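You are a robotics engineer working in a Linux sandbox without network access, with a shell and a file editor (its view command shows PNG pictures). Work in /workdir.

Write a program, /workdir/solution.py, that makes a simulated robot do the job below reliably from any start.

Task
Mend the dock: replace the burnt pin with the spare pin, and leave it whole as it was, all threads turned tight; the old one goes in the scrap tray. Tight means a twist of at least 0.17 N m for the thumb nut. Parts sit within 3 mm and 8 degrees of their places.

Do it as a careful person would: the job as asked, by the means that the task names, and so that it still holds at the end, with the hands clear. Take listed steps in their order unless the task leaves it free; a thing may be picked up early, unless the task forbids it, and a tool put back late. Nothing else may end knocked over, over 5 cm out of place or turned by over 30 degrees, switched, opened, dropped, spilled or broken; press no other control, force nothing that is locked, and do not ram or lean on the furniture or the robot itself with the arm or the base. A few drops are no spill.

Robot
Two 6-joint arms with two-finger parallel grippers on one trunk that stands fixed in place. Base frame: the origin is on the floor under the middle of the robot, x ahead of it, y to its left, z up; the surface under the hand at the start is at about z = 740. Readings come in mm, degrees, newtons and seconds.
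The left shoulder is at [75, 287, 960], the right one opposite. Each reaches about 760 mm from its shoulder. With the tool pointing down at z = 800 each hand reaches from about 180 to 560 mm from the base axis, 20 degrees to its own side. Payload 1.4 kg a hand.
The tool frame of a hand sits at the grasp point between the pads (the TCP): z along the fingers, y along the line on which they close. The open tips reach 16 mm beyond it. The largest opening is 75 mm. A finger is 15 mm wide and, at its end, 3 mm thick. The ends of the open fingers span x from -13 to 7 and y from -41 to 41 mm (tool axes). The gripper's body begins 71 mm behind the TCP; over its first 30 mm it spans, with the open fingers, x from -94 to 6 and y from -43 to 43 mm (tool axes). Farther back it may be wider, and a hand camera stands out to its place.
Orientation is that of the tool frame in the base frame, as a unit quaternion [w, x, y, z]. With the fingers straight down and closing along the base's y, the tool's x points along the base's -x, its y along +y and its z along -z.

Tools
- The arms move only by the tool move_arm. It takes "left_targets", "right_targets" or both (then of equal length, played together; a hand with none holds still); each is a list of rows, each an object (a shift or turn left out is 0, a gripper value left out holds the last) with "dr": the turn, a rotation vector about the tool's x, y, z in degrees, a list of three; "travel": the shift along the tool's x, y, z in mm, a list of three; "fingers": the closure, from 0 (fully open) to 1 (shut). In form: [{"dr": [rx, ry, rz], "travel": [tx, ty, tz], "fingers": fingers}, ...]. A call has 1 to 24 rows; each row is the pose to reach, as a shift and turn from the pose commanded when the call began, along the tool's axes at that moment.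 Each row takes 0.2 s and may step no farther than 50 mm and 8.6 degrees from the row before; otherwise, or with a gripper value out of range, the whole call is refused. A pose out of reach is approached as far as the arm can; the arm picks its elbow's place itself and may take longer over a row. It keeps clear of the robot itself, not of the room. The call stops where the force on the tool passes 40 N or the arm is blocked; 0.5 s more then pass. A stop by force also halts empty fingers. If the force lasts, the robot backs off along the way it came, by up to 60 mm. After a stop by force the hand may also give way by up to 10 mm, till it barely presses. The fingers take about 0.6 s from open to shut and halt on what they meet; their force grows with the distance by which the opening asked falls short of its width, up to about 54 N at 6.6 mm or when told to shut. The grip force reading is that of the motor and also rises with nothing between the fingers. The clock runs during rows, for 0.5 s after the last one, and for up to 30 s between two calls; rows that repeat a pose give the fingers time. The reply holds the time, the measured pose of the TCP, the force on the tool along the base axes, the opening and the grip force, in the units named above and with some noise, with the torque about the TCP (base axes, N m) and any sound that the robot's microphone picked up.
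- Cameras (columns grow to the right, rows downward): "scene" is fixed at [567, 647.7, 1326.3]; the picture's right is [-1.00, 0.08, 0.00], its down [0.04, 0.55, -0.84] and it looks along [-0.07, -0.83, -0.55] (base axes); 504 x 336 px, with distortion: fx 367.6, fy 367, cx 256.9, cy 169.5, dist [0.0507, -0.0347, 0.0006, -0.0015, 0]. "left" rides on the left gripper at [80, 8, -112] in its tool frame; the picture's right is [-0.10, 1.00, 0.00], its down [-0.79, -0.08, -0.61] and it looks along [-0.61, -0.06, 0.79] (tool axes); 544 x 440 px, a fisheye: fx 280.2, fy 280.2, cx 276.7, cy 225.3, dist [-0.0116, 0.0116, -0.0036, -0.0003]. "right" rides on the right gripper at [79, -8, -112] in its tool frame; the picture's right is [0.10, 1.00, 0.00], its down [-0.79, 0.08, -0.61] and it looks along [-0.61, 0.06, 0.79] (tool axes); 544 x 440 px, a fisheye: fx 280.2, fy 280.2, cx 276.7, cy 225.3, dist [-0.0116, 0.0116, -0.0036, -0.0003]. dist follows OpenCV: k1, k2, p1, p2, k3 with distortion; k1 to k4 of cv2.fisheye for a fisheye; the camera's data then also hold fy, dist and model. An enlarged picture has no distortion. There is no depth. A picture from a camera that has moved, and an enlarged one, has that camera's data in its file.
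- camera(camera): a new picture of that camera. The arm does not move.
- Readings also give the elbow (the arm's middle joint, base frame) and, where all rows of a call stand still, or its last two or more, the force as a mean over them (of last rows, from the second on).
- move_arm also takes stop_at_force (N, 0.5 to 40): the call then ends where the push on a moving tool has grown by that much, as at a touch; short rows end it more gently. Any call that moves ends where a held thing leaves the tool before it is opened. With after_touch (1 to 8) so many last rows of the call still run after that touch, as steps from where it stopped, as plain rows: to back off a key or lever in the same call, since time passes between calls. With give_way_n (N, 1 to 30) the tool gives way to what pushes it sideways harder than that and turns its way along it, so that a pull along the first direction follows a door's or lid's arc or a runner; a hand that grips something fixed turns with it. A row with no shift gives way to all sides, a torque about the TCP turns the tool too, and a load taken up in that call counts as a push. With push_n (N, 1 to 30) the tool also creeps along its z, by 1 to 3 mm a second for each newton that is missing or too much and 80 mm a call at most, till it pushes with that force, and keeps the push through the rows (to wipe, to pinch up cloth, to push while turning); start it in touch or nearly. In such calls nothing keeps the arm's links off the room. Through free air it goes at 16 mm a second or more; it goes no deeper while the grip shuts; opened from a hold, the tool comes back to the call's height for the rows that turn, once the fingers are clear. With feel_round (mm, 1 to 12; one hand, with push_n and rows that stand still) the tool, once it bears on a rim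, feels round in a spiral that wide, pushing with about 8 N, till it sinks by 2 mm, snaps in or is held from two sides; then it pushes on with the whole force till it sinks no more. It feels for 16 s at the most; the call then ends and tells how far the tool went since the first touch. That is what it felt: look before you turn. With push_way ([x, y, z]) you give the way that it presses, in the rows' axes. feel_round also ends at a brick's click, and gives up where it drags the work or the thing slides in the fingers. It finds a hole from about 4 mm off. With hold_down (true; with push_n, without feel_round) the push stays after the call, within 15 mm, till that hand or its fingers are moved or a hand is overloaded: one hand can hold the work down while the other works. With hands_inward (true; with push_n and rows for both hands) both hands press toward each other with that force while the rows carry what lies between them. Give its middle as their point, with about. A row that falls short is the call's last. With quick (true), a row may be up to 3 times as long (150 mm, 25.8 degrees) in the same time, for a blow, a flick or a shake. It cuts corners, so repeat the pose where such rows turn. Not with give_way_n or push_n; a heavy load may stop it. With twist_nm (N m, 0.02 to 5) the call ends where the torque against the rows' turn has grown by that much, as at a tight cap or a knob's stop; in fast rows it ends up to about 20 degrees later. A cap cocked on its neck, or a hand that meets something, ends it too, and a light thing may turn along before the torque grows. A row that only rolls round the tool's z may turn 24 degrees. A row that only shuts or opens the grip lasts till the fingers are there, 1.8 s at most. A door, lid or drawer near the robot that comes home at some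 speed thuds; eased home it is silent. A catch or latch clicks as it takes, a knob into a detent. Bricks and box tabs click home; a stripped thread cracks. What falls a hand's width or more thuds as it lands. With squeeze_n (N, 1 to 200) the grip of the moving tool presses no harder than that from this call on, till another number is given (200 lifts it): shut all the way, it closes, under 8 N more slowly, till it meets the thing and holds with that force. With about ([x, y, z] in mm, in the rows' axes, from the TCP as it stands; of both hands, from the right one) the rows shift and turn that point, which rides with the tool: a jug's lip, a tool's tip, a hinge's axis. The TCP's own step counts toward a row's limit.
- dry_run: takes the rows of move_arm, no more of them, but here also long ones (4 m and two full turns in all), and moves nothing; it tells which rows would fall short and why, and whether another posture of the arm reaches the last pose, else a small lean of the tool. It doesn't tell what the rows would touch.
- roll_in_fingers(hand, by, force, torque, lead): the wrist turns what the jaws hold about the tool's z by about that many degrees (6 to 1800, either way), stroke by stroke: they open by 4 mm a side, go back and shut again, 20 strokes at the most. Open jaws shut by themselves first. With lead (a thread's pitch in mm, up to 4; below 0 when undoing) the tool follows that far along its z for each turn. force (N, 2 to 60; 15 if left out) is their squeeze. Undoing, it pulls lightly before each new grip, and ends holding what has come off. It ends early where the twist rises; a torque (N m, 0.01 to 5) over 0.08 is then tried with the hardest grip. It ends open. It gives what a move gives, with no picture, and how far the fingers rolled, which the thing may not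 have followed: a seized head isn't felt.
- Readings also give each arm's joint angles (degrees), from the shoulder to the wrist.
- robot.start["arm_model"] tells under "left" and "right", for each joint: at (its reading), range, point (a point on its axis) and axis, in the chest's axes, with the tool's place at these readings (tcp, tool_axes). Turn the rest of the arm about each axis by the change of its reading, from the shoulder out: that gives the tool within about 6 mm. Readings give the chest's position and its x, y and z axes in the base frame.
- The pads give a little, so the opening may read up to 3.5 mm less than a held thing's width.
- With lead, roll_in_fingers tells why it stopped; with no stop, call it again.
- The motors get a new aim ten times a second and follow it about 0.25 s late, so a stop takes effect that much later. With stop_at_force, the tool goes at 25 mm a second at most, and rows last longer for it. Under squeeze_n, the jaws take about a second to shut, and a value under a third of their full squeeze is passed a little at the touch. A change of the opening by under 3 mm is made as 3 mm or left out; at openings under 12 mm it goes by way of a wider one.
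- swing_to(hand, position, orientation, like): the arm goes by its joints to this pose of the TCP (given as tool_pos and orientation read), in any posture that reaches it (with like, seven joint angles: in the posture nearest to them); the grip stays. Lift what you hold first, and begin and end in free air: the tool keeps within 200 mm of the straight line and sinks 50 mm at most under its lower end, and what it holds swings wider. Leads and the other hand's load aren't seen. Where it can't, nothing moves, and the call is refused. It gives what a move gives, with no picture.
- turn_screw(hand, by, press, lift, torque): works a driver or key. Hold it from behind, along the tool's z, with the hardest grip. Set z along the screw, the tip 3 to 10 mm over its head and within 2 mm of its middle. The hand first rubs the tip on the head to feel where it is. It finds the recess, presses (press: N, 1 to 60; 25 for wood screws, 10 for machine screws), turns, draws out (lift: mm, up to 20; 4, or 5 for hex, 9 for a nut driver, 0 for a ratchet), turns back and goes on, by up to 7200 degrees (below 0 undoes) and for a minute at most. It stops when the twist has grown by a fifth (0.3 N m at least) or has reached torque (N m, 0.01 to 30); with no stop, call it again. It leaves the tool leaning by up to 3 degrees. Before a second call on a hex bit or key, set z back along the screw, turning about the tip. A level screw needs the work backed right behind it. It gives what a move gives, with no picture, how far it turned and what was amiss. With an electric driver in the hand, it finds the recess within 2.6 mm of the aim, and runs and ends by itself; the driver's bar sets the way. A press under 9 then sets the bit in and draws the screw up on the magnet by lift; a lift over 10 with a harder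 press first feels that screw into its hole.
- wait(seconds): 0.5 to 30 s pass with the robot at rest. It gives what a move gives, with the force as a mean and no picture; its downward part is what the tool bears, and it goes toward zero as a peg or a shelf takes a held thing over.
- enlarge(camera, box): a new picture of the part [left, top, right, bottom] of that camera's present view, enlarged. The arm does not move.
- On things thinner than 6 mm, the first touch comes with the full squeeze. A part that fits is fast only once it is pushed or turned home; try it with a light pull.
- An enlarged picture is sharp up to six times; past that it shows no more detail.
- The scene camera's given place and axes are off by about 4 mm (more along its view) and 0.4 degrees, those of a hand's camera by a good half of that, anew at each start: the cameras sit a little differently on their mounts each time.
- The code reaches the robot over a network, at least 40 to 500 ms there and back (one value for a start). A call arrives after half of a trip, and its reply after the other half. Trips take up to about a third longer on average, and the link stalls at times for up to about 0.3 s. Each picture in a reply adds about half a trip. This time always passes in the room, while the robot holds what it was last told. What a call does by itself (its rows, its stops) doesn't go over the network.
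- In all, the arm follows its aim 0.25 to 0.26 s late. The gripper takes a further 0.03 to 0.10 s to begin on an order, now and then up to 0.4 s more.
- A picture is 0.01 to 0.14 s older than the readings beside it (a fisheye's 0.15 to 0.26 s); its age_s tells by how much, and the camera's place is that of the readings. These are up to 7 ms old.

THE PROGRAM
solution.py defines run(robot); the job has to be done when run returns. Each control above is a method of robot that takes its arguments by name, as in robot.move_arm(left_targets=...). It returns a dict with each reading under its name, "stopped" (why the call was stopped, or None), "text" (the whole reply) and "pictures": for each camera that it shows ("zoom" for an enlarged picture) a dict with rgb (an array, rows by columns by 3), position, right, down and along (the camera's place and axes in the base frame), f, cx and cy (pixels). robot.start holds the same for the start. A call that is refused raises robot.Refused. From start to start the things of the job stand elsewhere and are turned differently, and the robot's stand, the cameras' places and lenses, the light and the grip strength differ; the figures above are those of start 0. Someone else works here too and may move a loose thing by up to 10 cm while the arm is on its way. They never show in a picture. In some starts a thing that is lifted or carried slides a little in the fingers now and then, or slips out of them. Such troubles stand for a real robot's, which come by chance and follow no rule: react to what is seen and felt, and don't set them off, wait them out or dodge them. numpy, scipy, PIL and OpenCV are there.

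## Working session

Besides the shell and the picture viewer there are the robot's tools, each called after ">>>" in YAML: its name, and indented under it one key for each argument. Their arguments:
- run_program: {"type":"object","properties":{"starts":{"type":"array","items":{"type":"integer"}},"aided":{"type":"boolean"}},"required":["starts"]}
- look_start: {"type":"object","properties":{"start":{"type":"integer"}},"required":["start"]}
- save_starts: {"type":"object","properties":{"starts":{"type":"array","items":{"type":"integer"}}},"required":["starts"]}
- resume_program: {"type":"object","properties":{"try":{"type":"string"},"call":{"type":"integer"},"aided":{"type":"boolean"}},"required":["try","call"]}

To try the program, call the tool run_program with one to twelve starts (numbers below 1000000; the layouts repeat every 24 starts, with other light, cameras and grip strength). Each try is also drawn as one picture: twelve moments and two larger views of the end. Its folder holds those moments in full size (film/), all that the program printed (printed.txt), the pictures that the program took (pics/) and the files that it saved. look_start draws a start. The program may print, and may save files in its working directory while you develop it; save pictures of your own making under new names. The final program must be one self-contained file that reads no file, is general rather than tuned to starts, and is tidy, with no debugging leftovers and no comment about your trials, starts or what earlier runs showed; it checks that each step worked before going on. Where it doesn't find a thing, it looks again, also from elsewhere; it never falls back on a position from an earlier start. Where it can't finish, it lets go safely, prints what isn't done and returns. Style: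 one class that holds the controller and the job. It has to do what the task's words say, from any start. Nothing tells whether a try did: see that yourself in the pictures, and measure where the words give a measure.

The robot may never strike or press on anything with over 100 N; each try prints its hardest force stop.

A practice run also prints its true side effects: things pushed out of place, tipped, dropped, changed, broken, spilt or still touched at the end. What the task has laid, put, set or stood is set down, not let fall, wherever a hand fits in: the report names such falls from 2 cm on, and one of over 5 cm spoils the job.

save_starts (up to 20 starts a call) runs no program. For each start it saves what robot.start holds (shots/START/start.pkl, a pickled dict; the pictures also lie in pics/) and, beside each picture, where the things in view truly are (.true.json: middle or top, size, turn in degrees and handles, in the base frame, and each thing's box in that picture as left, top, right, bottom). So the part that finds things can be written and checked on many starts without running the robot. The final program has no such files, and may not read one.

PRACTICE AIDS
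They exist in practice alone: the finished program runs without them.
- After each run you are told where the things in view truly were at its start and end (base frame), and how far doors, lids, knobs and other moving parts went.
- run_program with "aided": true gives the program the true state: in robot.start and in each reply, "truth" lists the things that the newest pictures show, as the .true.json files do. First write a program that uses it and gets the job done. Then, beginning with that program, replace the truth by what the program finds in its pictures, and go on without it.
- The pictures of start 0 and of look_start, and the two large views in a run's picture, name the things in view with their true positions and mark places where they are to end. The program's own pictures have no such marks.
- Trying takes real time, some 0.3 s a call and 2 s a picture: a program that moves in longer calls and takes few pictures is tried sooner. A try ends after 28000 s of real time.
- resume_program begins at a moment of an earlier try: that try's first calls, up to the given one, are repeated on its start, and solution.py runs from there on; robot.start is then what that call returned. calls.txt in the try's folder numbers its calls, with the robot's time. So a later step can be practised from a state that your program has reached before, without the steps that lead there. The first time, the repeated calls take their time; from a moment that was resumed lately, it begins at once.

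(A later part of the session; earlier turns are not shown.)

```bash
cd /workdir; ls; wc -l src/*.py; ls runs | tail -20
```

```text
dev
mont.py
pics
runs
shots
solution.py
src
start0
  443 src/a_geo.py
  168 src/b_arm.py
  111 src/c_things.py
  871 src/d_job.py
 1593 total
005_start0
006_start0
007_start0
008_start0
009_start0
010_start0
011_start0
012_start0
013_start0
013_start8
014_start0
014_start8
015_start0
015_start8
016_start25
016_start27
016_start29
016_start31
017_start29
018_start0
```

```bash
cd /workdir; cat src/a_geo.py src/b_arm.py
```

```text
"""Mends the charger dock: takes it apart, swaps the burnt pin for the spare and builds it up again.

Solid models of the parts are fitted to the pictures of the hand cameras. The fixed base of the dock tells
where a hand truly is, and each part is measured before it is taken, in the fingers, and once it is down.
Lengths are in mm, angles in degrees, and poses are 4 x 4 matrices or stacks of them.
"""
from contextlib import suppress
from functools import lru_cache
from itertools import product
from types import SimpleNamespace as Record

import cv2
import numpy as np
from scipy.spatial import ConvexHull
from scipy.spatial.transform import Rotation

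# ---------------------------------------------------------------- poses

UP = np.array([0.0, 0.0, 1.0])
DOWN = np.diag([-1.0, 1.0, -1.0])
FAR = 1e6


def size(vectors):
    return np.sqrt(np.einsum("...i,...i", vectors, vectors))


def unit(vectors):
    return vectors / (size(vectors)[..., None] + 1e-12)


def turn(vectors):
    vectors = np.array(vectors, float)
    return Rotation.from_rotvec(vectors.reshape(-1, 3), degrees=True).as_matrix().reshape(vectors.shape + (3,))


def turn_of(matrices):
    return Rotation.from_matrix(np.array(matrices).reshape(-1, 3, 3)).as_rotvec(True).reshape(matrices.shape[:-1])


def pose(rotation=np.eye(3), position=(0, 0, 0)):
    result = np.zeros(np.broadcast_shapes(np.shape(rotation)[:-2], np.shape(position)[:-1]) + (4, 4))
    result[..., :3, :3], result[..., :3, 3], result[..., 3, 3] = rotation, position, 1.0
    return result


def frame_of(axes, position=(0, 0, 0)):
    return pose(Rotation.from_matrix(np.array(axes, float).T).as_matrix(), position)


def shift(x=0.0, y=0.0, z=0.0):
    return pose(position=np.stack(np.broadcast_arrays(x, y, z), -1))


def spin(yaw):
    return pose(turn(np.multiply.outer(yaw, UP)))


def twist(six):
    return pose(turn(np.asarray(six)[..., 3:]), np.asarray(six)[..., :3])


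def twist_of(transform):
    return np.concatenate([transform[..., :3, 3], turn_of(transform[..., :3, :3])], -1)


def inv(transform):
    return np.linalg.inv(transform)


def apply(transform, points):
    return np.asarray(points, float) @ np.swapaxes(transform[..., :3, :3], -1, -2) + (
        transform[..., None, :3, 3] if transform.ndim > 2 else transform[:3, 3])


def offset(first, second):
    """The shift and turn, along the base axes, that lead from the second pose to the first."""
    rotation = first[..., :3, :3] @ np.swapaxes(second[..., :3, :3], -1, -2)
    return np.concatenate([first[..., :3, 3] - second[..., :3, 3], turn_of(rotation)], -1)


def displaced(transform, six):
    return pose(turn(six[..., 3:]) @ transform[..., :3, :3], transform[..., :3, 3] + six[..., :3])


def carry_over(transform):
    """Maps a small motion in the axes of a frame to the same motion in the axes it is placed in."""
    rotation, (x, y, z) = transform[:3, :3], transform[:3, 3]
    lever = np.radians(np.array([[0, -z, y], [z, 0, -x], [-y, x, 0]]) @ rotation)
    return np.block([[rotation, lever], [np.zeros((3, 3)), rotation]])


def aim(heading, lean):
    """Rotation of the tool: fingers down, their tips leaning towards the heading."""
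    return turn(np.multiply.outer(heading, UP)) @ turn(np.multiply.outer(lean, (0, -1, 0))) @ DOWN


def bearing(vectors):
    return np.degrees(np.arctan2(vectors[..., 1], vectors[..., 0]))


def wrap(angle):
    return (angle + 180.0) % 360.0 - 180.0


def angle_between(first, second):
    return np.degrees(np.arccos(np.clip((first * second).sum(-1), -1, 1)))


def ramp(value, zero, one):
    return np.clip((value - zero) / (one - zero), 0, 1)


def meet(eye, ways, height):
    """Where rays from the place of a pose come down to a height."""
    return eye[:3, 3] + ways * (height - eye[2, 3]) / np.minimum(ways[..., 2:], -1e-3)


def grid(*axes):
    return [part.ravel() for part in np.meshgrid(*axes, indexing="ij")]


# ---------------------------------------------------------------- solids; a body is a shape with a pose

MAT, PALE, ORANGE, DARK, RED, BRASS, BLUE, OTHER = range(8)


def hull(corners, colour):
    """A convex solid of one colour, given by its corners."""
    corners = np.array(corners, float)
    found = ConvexHull(corners)
    planes = found.equations[np.unique(found.equations.round(4), axis=0, return_index=True)[1]]
    corners = corners[found.vertices]
    on = np.abs(corners @ planes[:, :3].T + planes[:, 3]) < 1e-2
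    lines = [(corners[i], corners[j]) for i in range(len(corners)) for j in range(i) if (on[i] & on[j]).sum() >= 2]
    return Record(round=False, colour=colour, planes=planes, lines=lines, corners=corners, centre=corners.mean(0),
                  radius=size(corners - corners.mean(0)).max())


def block(xs, ys, zs, colour, bevel=0.0):
    corners = []
    for cuts in bevel * (1 - np.eye(3)):
        corners += zip(*grid(*[(low + cut, high - cut) for (low, high), cut in zip((xs, ys, zs), cuts)]))
    return hull(corners, colour)


def lathe(profile, colour, y=0.0):
    """A solid of revolution about an upright axis, given by its convex (radius, height) profile."""
    profile, at = np.array(profile, float), np.array([0.0, y, 0.0])
    planes, heights = ConvexHull(profile).equations, profile[:, 1]
    return Record(round=True, colour=colour, profile=profile, at=at, planes=planes[np.abs(planes[:, 1:]).sum(1) > 1e-6],
                  sides=[(a, b) for a, b in zip(profile, np.roll(profile, -1, 0)) if a[0] + b[0] > 0],
                  centre=at + UP * (heights.min() + heights.max()) / 2,
                  radius=np.hypot(profile[:, 0].max(), np.ptp(heights) / 2))


def rod(radius, low, high, colour, y=0.0, bevel=0.0):
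    top = [(radius, high - bevel), (radius - bevel, high)] if bevel else [(radius, high)]
    return lathe([(0, low), (radius, low), *top, (0, high)], colour, y)


def shape_of(*solids):
    points = [outline(solid, solid.centre + (FAR, 0, 0), np.clip(solid.radius / 9, 3, 9))[0] for solid in solids]
    points = np.vstack(points + [solid.corners for solid in solids if not solid.round])
    centre = (points.min(0) + points.max(0)) / 2
    return Record(solids=solids, points=points, centre=centre, radius=size(points - centre).max(),
                  box=(points.min(0), points.max(0)), outermost=points[ConvexHull(points).vertices])


def outline(solid, eye, step):
    """Points on the edges of a solid and on its contour as seen from the eye, with their tangents."""
    points, tangents, lines = [np.zeros((0, 3))], [np.zeros((0, 3))], [] if solid.round else solid.lines
    if solid.round:
        x, y, z = eye - solid.at
        for (r0, z0), (r1, z1) in solid.sides:
            cosine = (r0 + (r1 - r0) / (z1 - z0) * (z - z0)) / (np.hypot(x, y) + 1e-9) if z1 != z0 else 1.0
            for sign in (-1, 1) if abs(cosine) < 1 else ():
                angle = np.arctan2(y, x) + sign * np.arccos(cosine)
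                out = np.array([np.cos(angle), np.sin(angle), 0.0])
                lines.append((solid.at + out * r0 + UP * z0, solid.at + out * r1 + UP * z1))
        for radius, height in solid.profile[solid.profile[:, 0] > 0]:
            angle = np.linspace(0, 2 * np.pi, max(8, int(2 * np.pi * radius / step)), endpoint=False)
            points.append(solid.at + UP * height + radius * np.c_[np.cos(angle), np.sin(angle), 0 * angle])
            tangents.append(np.c_[-np.sin(angle), np.cos(angle), 0 * angle])
    for start, end in lines:
        count = int(size(end - start) / step + 0.3)
        points.append(start + np.outer((np.arange(count) + 0.5) / max(count, 1), end - start))
        tangents.append(np.tile(unit(end - start), (count, 1)))
    return np.vstack(points), np.vstack(tangents)


def hit_hull(solid, eye, rays):
    slope = rays @ solid.planes[:, :3].T
    reach = -(solid.planes[:, :3] @ eye + solid.planes[:, 3]) / np.where(np.abs(slope) < 1e-12, 1e-12, slope)
    enter, leave = np.where(slope < 0, reach, -FAR).max(1), np.where(slope >= 0, reach, FAR).min(1)
    return np.where((enter < leave) & (enter > 0), enter, FAR)


def hit_lathe(solid, eye, rays):
    eye, best = eye - solid.at, np.full(len(rays), FAR)
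    across, along, away = size(rays[:, :2]) ** 2, rays[:, :2] @ eye[:2], eye[:2] @ eye[:2]
    rise = np.where(np.abs(rays[:, 2]) < 1e-9, 1e-9, rays[:, 2])
    for (r0, z0), (r1, z1) in solid.sides:
        if z0 == z1:
            reach = (z0 - eye[2]) / rise
            square = away + reach * (2 * along + reach * across)
            good = (reach > 0) & (square >= min(r0, r1) ** 2) & (square <= max(r0, r1) ** 2)
            best = np.where(good & (reach < best), reach, best)
            continue
        slope = (r1 - r0) / (z1 - z0)
        base = r0 + slope * (eye[2] - z0)
        a, b = across - (slope * rise) ** 2 + 1e-12, along - base * slope * rise
        disc = b * b - a * (away - base * base)
        for sign in (-1, 1):
            reach = (-b + sign * np.sqrt(np.maximum(disc, 0))) / a
            height = eye[2] + reach * rise
            good = (disc > 0) & (reach > 0) & (height >= min(z0, z1)) & (height <= max(z0, z1))
            best = np.where(good & (reach < best), reach, best)
    return best


def cast(bodies, rays):
    """Distance and colour of what rays from the origin meet first."""
    depth, colour = np.full(len(rays), FAR), np.full(len(rays), MAT)
    for shape, placed in bodies:
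        eye, local = inv(placed)[:3, 3], rays @ placed[:3, :3]
        for solid in shape.solids:
            centre = solid.centre - eye
            near = np.flatnonzero(centre @ centre - (local @ centre) ** 2 < solid.radius ** 2 + 1e-3)
            if len(near):
                reach = (hit_lathe if solid.round else hit_hull)(solid, eye, local[near])
                closer = reach < depth[near]
                depth[near[closer]], colour[near[closer]] = reach[closer], solid.colour
    return depth, colour


def distance(shape, points, limit):
    """A lower bound of the distance from each point to a shape, up to the limit."""
    result = np.full(points.shape[:-1], float(limit))
    close = ((points > shape.box[0] - limit) & (points < shape.box[1] + limit)).all(-1)
    points, best = points[close], result[close]
    for solid in shape.solids:
        near = np.flatnonzero(size(points - solid.centre) < solid.radius + limit)
        local = np.c_[size((points[near] - solid.at)[:, :2]), points[near, 2]] if solid.round else points[near]
        best[near] = np.minimum(best[near], (local @ solid.planes[:, :-1].T + solid.planes[:, -1]).max(1))
    result[close] = best
    return result


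def room(shape, poses, bodies, limit):
    """For each pose of a shape, how far it keeps from the bodies, up to the limit."""
    result = np.full(len(poses), float(limit))
    for other, placed in bodies:
        relative = inv(placed) @ poses
        near = size(apply(relative, [shape.centre])[:, 0] - other.centre) < shape.radius + other.radius + limit
        for mover, fixed, poses_in in ((shape, other, relative[near]), (other, shape, inv(relative[near]))):
            result[near] = np.minimum(result[near], distance(fixed, apply(poses_in, mover.points), limit).min(1))
    return result


# ---------------------------------------------------------------- pictures

def picture_of(data, whole=None):
    """A picture with its lens, and for each pixel how well it fits each colour; whole is what it enlarges."""
    rgb = np.asarray(data["rgb"]).astype(np.float32)
    axes = frame_of([data["right"], data["down"], data["along"]])[:3, :3]
    smooth = cv2.GaussianBlur(rgb, (0, 0), 0.7)
    logs = np.log(smooth + 8)
    warm, yellow, bright = logs[..., 0] - logs[..., 1], logs[..., 1] - logs[..., 2], smooth.mean(2)
    mat = (warm < -0.17) & (yellow > 0.05) & (bright > 45)
    if whole:
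        tint = whole.tint
    elif mat.sum() > 2000:
        tint = np.median(warm[mat]) + 0.30, np.median(yellow[mat]) - 0.14, np.median(bright[mat])
    else:
        tint = 0.0, 0.04, 100.0
    warm, yellow, bright = warm - tint[0], yellow - tint[1], bright / tint[2]
    cool, blue = ramp(warm, -0.12, -0.2), ramp(yellow, -0.15, -0.35)
    grey = (1 - cool) * ramp(warm, 0.3, 0.18)
    brown = ramp(warm, 0.1, 0.18) * ramp(warm, 0.75, 0.55) * ramp(yellow, 0.34, 0.24)
    colours = np.stack([
        cool * (1 - blue) * ramp(bright, 0.2, 0.35),
        grey * ramp(bright, 0.55, 0.8),
        ramp(warm, 0.18, 0.32) * ramp(yellow, 0.25, 0.42) * ramp(bright, 0.25, 0.4),
        np.maximum(np.maximum(grey, brown) * ramp(bright, 0.85, 0.6), ramp(bright, 0.33, 0.25) * ramp(warm, 0.45, 0.3)),
        ramp(warm, 0.35, 0.6) * ramp(yellow, 0.42, 0.28),
        ramp(yellow, 0.2, 0.4) * ramp(warm, 0.7, 0.5),
        cool * blue]).astype(np.float32)
    return Record(rgb=rgb, colours=colours, tint=tint, axes=axes, turned=whole.axes.T @ axes if whole else np.eye(3),
                  fisheye=data["dist"] if data.get("model") == "fisheye" else None, corner=np.array(rgb.shape[1::-1]),
                  focal=np.array([data["f"], data.get("fy", data["f"])]), centre=np.array([data["cx"], data["cy"]]))


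def project(picture, points):
    """Pixels of points given in the frame of the camera."""
    x, y, z = np.moveaxis(points @ picture.turned, -1, 0)
    scale = 1 / np.maximum(z, 1e-3)
    if picture.fisheye is not None:
        out = np.hypot(x, y) + 1e-9
        angle = np.minimum(np.arctan2(out, z), 1.5)
        scale = angle * np.polyval([*picture.fisheye[::-1], 1], angle ** 2) / out
    return np.stack([x * scale, y * scale], -1) * picture.focal + picture.centre


def rays_of(picture, pixels):
    """Directions of pixels of a whole, fisheye picture."""
    flat = (pixels - picture.centre) / picture.focal
    angle = size(flat)
    for _ in range(4):
        angle = size(flat) / np.polyval([*picture.fisheye[::-1], 1], angle ** 2)
    return np.c_[unit(flat) * np.sin(angle)[:, None], np.cos(angle)]


def inside(picture, pixels, margin):
    good = ((pixels >= margin) & (pixels <= picture.corner - 1 - margin)).all(-1)
    return good if picture.fisheye is None else good & (size(pixels - picture.centre) < 1.07 * picture.focal[0] - margin)


def likeness(picture, colour, pixels, beside=None):
    """How well pixels fit a colour. Next to another colour, whatever differs from that may pass for the mat."""
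    column, row = np.moveaxis(np.clip(np.rint(pixels), 0, picture.corner - 1).astype(int), -1, 0)
    value = picture.colours[colour, row, column]
    if beside is None:
        return value
    return np.maximum(value, (colour == MAT) * 0.7 * (1 - picture.colours[beside, row, column]))


# ---------------------------------------------------------------- fitting shapes to pictures

def edges_of(picture, shape, placed, others):
    """The borders between two colours that a body should show in a picture, as points of its shape."""
    eye, focal = inv(placed)[:3, 3], picture.focal[0]
    found = [outline(solid, eye, min(5 * size(solid.centre - eye) / focal, solid.radius / 4))
             for solid in shape.solids if solid.colour != OTHER]
< truncated lines 335-340 >
... in cast([(shape, placed), *others], rays))
    keep = ((np.abs(depth[1:3].min(0) - size(seen)) < 1.0 + 0.002 * size(seen)) & (colour[1] != colour[2])
            & (colour[0] == colour[1]) & (colour[2] == colour[3]) & (colour != OTHER).all(0))
    return Record(picture=picture, points=points[keep], across=across[keep] @ placed[:3, :3],
                  before=colour[1, keep], after=colour[2, keep])


def edge_score(edges, poses, gap):
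    """For each pose, the share of the edges that have their two colours on their two sides."""
    total = 1.0
    for side, colour, beside in ((-gap, edges.before, edges.after), (gap, edges.after, edges.before)):
        pixels = project(edges.picture, apply(poses, edges.points + side * edges.across))
        total = total * likeness(edges.picture, colour, pixels, beside)
    return total.sum(1) / (len(edges.points) + 3)


def edge_offsets(edges, placed, reach):
    """How far across each edge the picture shows it (pixels), how sure that is, and how it moves with the pose."""
    picture = edges.picture
    at = project(picture, apply(placed, edges.points))
    normal = unit(project(picture, apply(placed, edges.points + edges.across)) - at)
    slopes = ((project(picture, apply(placed @ twist(0.01 * np.eye(6)), edges.points)) - at) * normal).sum(2).T * 100
    steps = np.arange(-reach - 4, reach + 4.1, 0.5)
    line, along = at[:, None] + normal[:, None] * steps[:, None], normal[:, None, ::-1] * (1, -1)
    before = likeness(picture, edges.before[:, None], line, edges.after[:, None])
    after = likeness(picture, edges.after[:, None], line, edges.before[:, None])
    rgb = sum(cv2.remap(picture.rgb, (line + along * k).astype(np.float32), None, cv2.INTER_LINEAR,
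                        borderMode=cv2.BORDER_REPLICATE) for k in (-1.2, 0, 1.2)) / 3
    match = (before[:, 2:-14] + before[:, 4:-12]) * (after[:, 12:-4] + after[:, 14:-2]) / 4
    change = unit(rgb[:, 12:-4] - rgb[:, 4:-12])
    steep = ((rgb[:, 9:-7] - rgb[:, 7:-9]) * change).sum(2)
    merit = match * np.sqrt(np.maximum(steep, 0)) * np.exp(-0.5 * (steps[8:-8] / (reach + 1)) ** 2)
    rows, best = np.arange(len(at)), merit.argmax(1)
    rise = np.diff((rgb[rows[:, None], best[:, None] + np.arange(3, 13)] * change[rows, best, None]).sum(2), axis=1)
    rise = np.maximum(rise - 0.3 * rise.max(1, keepdims=True), 0) + 1e-6
    found = steps[best + 8] + (rise * (np.arange(9) - 4.5)).sum(1) / rise.sum(1) * 0.5
    sure = ramp(match[rows, best], 0.15, 0.6) * ramp(steep[rows, best], 1.5, 6.0)
    return found, sure * inside(picture, at + normal * found[:, None], 4), slopes


def spread(*deviations):
    return np.diag(np.square(np.array(deviations, float)))


def level_spread(placed, across, height, tilt, yaw):
    """A covariance that is given along the base axes, in the axes of a pose."""
    into = np.kron(np.eye(2), placed[:3, :3].T)
    return into @ spread(across, across, height, tilt, tilt, yaw) @ into.T


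def align(picture, bodies, covariance, others, tries=300):
    """Moves bodies as one to where their edges best meet the picture; gives the score and the first one's pose."""
    first, random = bodies[0][1], np.random.default_rng(0)
    parts = [(edges_of(picture, *body, [*bodies[:i], *bodies[i + 1:], *others]), inv(first) @ body[1])
             for i, body in enumerate(bodies)]
    weights = np.array([len(edges.points) + 1e-6 for edges, _ in parts])
    pixels = max(1.0, 0.5 * picture.focal[0] / size(first[:3, 3]))
    for scale, gap in ((1.3, 6), (0.5, 4), (0.2, 3), (0.08, 1.7)):
        moves = random.multivariate_normal(np.zeros(6), covariance * scale ** 2, tries)
        moves[0] = 0
        poses = first @ twist(moves)
        scores = weights @ [edge_score(edges, poses @ local, gap * pixels) for edges, local in parts] / weights.sum()
        first = poses[scores.argmax()]
    return scores.max(), first


def fit(pictures, shape, guess, covariance, others, start, riders=(), reaches=(9, 5, 3, 2)):
    """Refines the pose of a shape in the camera's frame; riders are bodies that sit on it with a little play."""
    shapes = [shape] + [rider for rider, _ in riders]
    guesses = [guess] + [local for _, local in riders]
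    poses = [start] + guesses[1:]
    prior = np.diag(np.tile([0.7, 0.7, 0.15, 0.15, 0.15, 0.5], len(shapes)) ** -2.0)
    prior[:6, :6] = inv(covariance)
    for reach in reaches:
        bodies = list(zip(shapes, [poses[0]] + [poses[0] @ local for local in poses[1:]]))
        parts = [(np.zeros(0), np.zeros(0), np.zeros((0, len(prior))))]
        for i, body in enumerate(bodies):
            for picture in pictures:
                edges = edges_of(picture, *body, [*bodies[:i], *bodies[i + 1:], *others])
                if len(edges.points):
                    found, sure, own = edge_offsets(edges, body[1], reach)
                    slopes = np.zeros((len(own), len(prior)))
                    slopes[:, :6] = own @ carry_over(inv(body[1]) @ poses[0])
                    slopes[:, 6 * i:6 * i + 6] = own
                    parts.append((found, sure, slopes))
        found, sure, slopes = (np.concatenate(part) for part in zip(*parts))
        away, step = twist_of(inv(np.array(guesses)) @ poses).ravel(), np.zeros(len(prior))
        for width in np.geomspace(reach + 1.0, max(0.7, reach / 5), 6):
            weighted = slopes.T * sure / (1 + ((found - slopes @ step) / width) ** 2) ** 2
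            information = prior + weighted @ slopes
            step = np.linalg.solve(information, weighted @ found - prior @ away)
        poses = list(poses @ twist(step.reshape(-1, 6)))
    count = int(((np.abs(found - slopes @ step) < 1.3) & (sure > 0.3)).sum())
    return Record(pose=poses[0], riders=poses[1:], count=count, expected=len(found), share=count / (len(found) + 3),
                  covariance=inv(information)[:6, :6])


def match(pictures, shape, guess, covariance, others, riders=()):
    """Finds a shape near a guess, first in the whole picture and then also in its enlargements."""
    start = align(pictures[0], [(shape, guess)] + [(rider, guess @ local) for rider, local in riders], covariance, others)[1]
    found = fit(pictures[:1], shape, guess, covariance, others, start, riders, (6, 3, 2))
    return fit(pictures, shape, guess, covariance, others, found.pose, riders) if pictures[1:] else found


# ---------------------------------------------------------------- the arms

JOINTS = [0, 1, 3, 4, 5, 6]
ELBOW, WRIST = 2, 3
PER_ROW = np.array([4.0, 3.0, 5.0, 6.0, 6.0, 20.0])
REMAINDER = spread(2.0, 2.0, 1.6, 0.3, 0.3, 0.3)
STAND = (200.0, 890.0)
PAD = np.array([-1.0, 0.0, 10.0])


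@lru_cache(None)
def gripper(width, colour=OTHER, margin=0.0):
    camera = [(x, y, z) for x, z in ((90, -102), (107, -124), (85, -141), (68, -119)) for y in (-23, 23)]
    solids = [block((-94, 9), (-45 - width / 2, 45 + width / 2), (-230, -55), OTHER), hull(camera, OTHER)]
    for side in (-1, 1):
        sections = [[(x, side * (width / 2 + y), z) for x, y in (
            (front + margin, -margin), (back - margin, -margin), (front + margin, thick + margin), (back, 3 + margin))]
            for z, front, back, thick in ((16 + margin, 6, -6.4, 2.95), (-11.7, 6.15, -27.1, 7.7), (-55, 7, -69, 25))]
        solids += [hull(sections[0] + sections[1], colour), hull(sections[1] + sections[2], colour)]
    return shape_of(*solids)


def read_pose(reading, name):
    return pose(Rotation.from_quat(np.roll(reading[name + "_orientation"], -1)).as_matrix(), reading[name + "_tool_pos"])


def arm_of(name, start):
    """An arm's joints, with a Kalman filter for the difference between its readings and its true pose.

    The state holds six joint offsets, a shift of the whole arm, and a remainder that is
    valid only near the place of the last look. The lead is how far the command runs ahead of the soft arm."""
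    model, camera, read = start["arm_model"][name], start["pictures"][name], read_pose(start, name)
    chest = frame_of(start["chest axes"], start["chest position"])
    covariance = spread(5, 1, 1, 4, 4, 4, 30, 30, 15, *[0] * 6)
    covariance[9:, 9:] = REMAINDER
    return Record(name=name, home=np.array(model["at"])[JOINTS], range=np.array(model["range"])[JOINTS],
                  tool=chest @ frame_of(model["tool_axes"], model["tcp"]),
                  points=apply(chest, np.array(model["point"])[JOINTS]),
                  axes=unit(np.array(model["axis"])[JOINTS] @ chest[:3, :3].T),
                  mount=inv(read) @ frame_of([camera[axis] for axis in ("right", "down", "along")], camera["position"]),
                  state=np.zeros(15), covariance=covariance, anchor=read, command=read, lead=np.zeros(6),
                  calibrated=False)


def links(arm, joints):
    """The tool's pose as it is read at these joint angles, and how it moves with each joint (base axes)."""
    total, points, axes = pose(position=0 * joints[..., :3]), [], []
    rotations = np.moveaxis(turn(arm.axes * (joints - arm.home)[..., None]), -3, 0)
    for point, axis, rotation in zip(arm.points, arm.axes, rotations):
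        points.append(total[..., :3, :3] @ point + total[..., :3, 3])
        axes.append(total[..., :3, :3] @ axis)
        total = total @ pose(rotation, point - rotation @ point)
    tool, points, axes = total @ arm.tool, np.stack(points, -2), np.stack(axes, -2)
    moves = np.concatenate([np.radians(np.cross(axes, tool[..., None, :3, 3] - points)), axes], -1)
    return tool, np.swapaxes(moves, -1, -2)


def solve(arm, goals, seeds, limits):
    """Joint angles for poses of the tool as it is read, and how far they miss them."""
    stack, weight = goals.shape[:-2], np.array([1, 1, 1, 3, 3, 3.0])
    joints = np.broadcast_to(seeds, stack + (6,)).reshape(-1, 6).copy()
    goals, misses, busy = goals.reshape(-1, 4, 4), np.zeros(len(joints)), np.arange(len(joints))
    for _ in range(30):
        if not len(busy):
            break
        tools, moves = links(arm, joints[busy])
        miss, moves = offset(goals[busy], tools) * weight, moves * weight[:, None]
        across = np.swapaxes(moves, 1, 2)
        step = np.linalg.solve(across @ moves + 0.02 * np.eye(6), across @ miss[..., None])[..., 0]
        ahead = np.clip(joints[busy] + step / np.maximum(1, np.abs(step).max(1, keepdims=True) / 20), *limits.T)
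        moving = np.abs(ahead - joints[busy]).max(1) > 0.004
        joints[busy], misses[busy] = ahead, size(miss)
        busy = busy[moving]
    return joints.reshape(stack + (6,)), misses.reshape(stack)


def nearness(arm, tools):
    away = (tools - arm.anchor)[..., :3, :]
    return np.exp(-((size(away[..., 3]) + 150 * size(away[..., 2])) / 170) ** 2)[..., None]


def rough_pose(arm, joints):
    return shift(*arm.state[6:9]) @ links(arm, joints + arm.state[:6])[0]


def true_pose(arm, joints):
    tools = rough_pose(arm, joints)
    return displaced(tools, arm.state[9:] * nearness(arm, tools))


def radial(arm, points):
    """The heading from an arm's shoulder to points."""
    return bearing(points - arm.points[0] - arm.state[6:9])


def swivel(arm, tools):
    """How far the heading of the tool is turned from the radial one."""
    return wrap(bearing(tools[..., :3, 1]) - 90 - radial(arm, tools[..., :3, 3]))


def joints_for(arm, goals, margin=1.5):
    """The joint readings at which the tool truly has these poses, and how far they miss them."""
    rough = shift(*-arm.state[6:9]) @ displaced(goals, -arm.state[9:] * nearness(arm, goals))
    limits = arm.range + arm.state[:6, None] + margin * np.outer([1, 1, 4, 1, 1, 1], [1, -1])
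    seeds = arm.home + np.zeros(goals.shape[:-2] + (6,))
    seeds[..., 0] += arm.axes[0, 2] * wrap(radial(arm, goals[..., :3, 3]) - radial(arm, arm.tool[:3, 3]))
    seeds[..., 5] += arm.axes[5, 2] * (swivel(arm, goals) - swivel(arm, arm.tool))
    joints, misses = solve(arm, rough, np.clip(seeds, *limits.T), limits)
    return joints - arm.state[:6], misses


def posture(arm, tools):
    """The cost of the tool's swivel and lean; infinite where the wrist can't do them."""
    lean = np.degrees(np.arcsin(np.clip((np.cross(tools[..., :3, 1], UP) * tools[..., :3, 2]).sum(-1), -1, 1)))
    cost = (swivel(arm, tools) / 150) ** 2 + ((lean - 15) / 35) ** 2
    return np.where((np.abs(swivel(arm, tools)) < 135) & (tools[..., 2, 2] < -0.5), cost, np.inf)


def strain(arm, tools):
    """How badly poses suit an arm: infinite out of reach, and high where it is stretched, folded or twisted."""
    joints, misses = joints_for(arm, tools, 2.5)
    cost = (2 * ramp(joints[..., ELBOW], 60, 10) ** 2 + ramp(joints[..., ELBOW], 110, 150)
            + 0.5 * ramp(joints[..., WRIST], 80, 86) + posture(arm, tools))
    back = apply(tools, np.array([(80, 0, -112), (-94, 0, -100)]))
    return np.where((misses < 0.3) & ((back[..., 0] > STAND[0]) | (back[..., 2] > STAND[1])).all(-1), cost, np.inf)


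def state_slopes(arm, joints):
    """How the tool moves, in its own axes, with each part of the filter's state."""
    tool, moves = links(arm, joints + arm.state[:6])
    return np.kron(np.eye(2), tool[:3, :3].T) @ np.c_[moves, np.eye(6, 3), np.eye(6)]


def predict(arm, joints, noise):
    """Carries the filter to these readings; gives the covariance of the tool's pose in its own axes."""
    tool = rough_pose(arm, joints)
    keep = np.r_[np.ones(9), np.repeat(nearness(arm, tool), 6)]
    arm.state, arm.covariance, arm.anchor = arm.state * keep, arm.covariance * np.outer(keep, keep), tool
    arm.covariance[9:, 9:] += REMAINDER * (1 + noise - keep[-1] ** 2)
    slopes = state_slopes(arm, joints)
    return slopes @ arm.covariance @ slopes.T


def correct(arm, joints, tool, covariance):
    """Takes over a pose of the tool that was fitted with what predict gave as its prior."""
    slopes = state_slopes(arm, joints)
    gain = arm.covariance @ slopes.T @ inv(slopes @ arm.covariance @ slopes.T)
    arm.covariance = arm.covariance - gain @ slopes @ arm.covariance + gain @ covariance @ gain.T
    for _ in range(4):
        arm.state = arm.state + gain @ twist_of(inv(true_pose(arm, joints)) @ tool)
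        arm.anchor = rough_pose(arm, joints)


def pad_at(points, heading, lean):
    """Tool poses with the middle of the pads over these points and the lowest fingertip level with them."""
    rotation = aim(heading, lean)
    drop = -(rotation @ (np.array([(6, 0, 16), (-6.4, 0, 16)]) - PAD).T)[..., 2, :].min(-1)
    return pose(rotation, points - rotation @ PAD + np.multiply.outer(drop, UP))


def paced(path, gentle=False):
    """Rows along a path of joint angles, as fast as the arm follows well; if gentle, with a slow start and end."""
    rows = np.r_[0, np.cumsum((np.abs(np.diff(path, axis=0)) / PER_ROW).max(1) + 1e-6)]
    share = np.linspace(0, 1, int(min(1.4 * rows[-1] + 3 if gentle else rows[-1] + 1, 23)) + 1)[1:]
    share = share ** 2 * (3 - 2 * share) if gentle else share
    return np.array([np.interp(rows[-1] * share, rows, joint) for joint in path.T]).T
```

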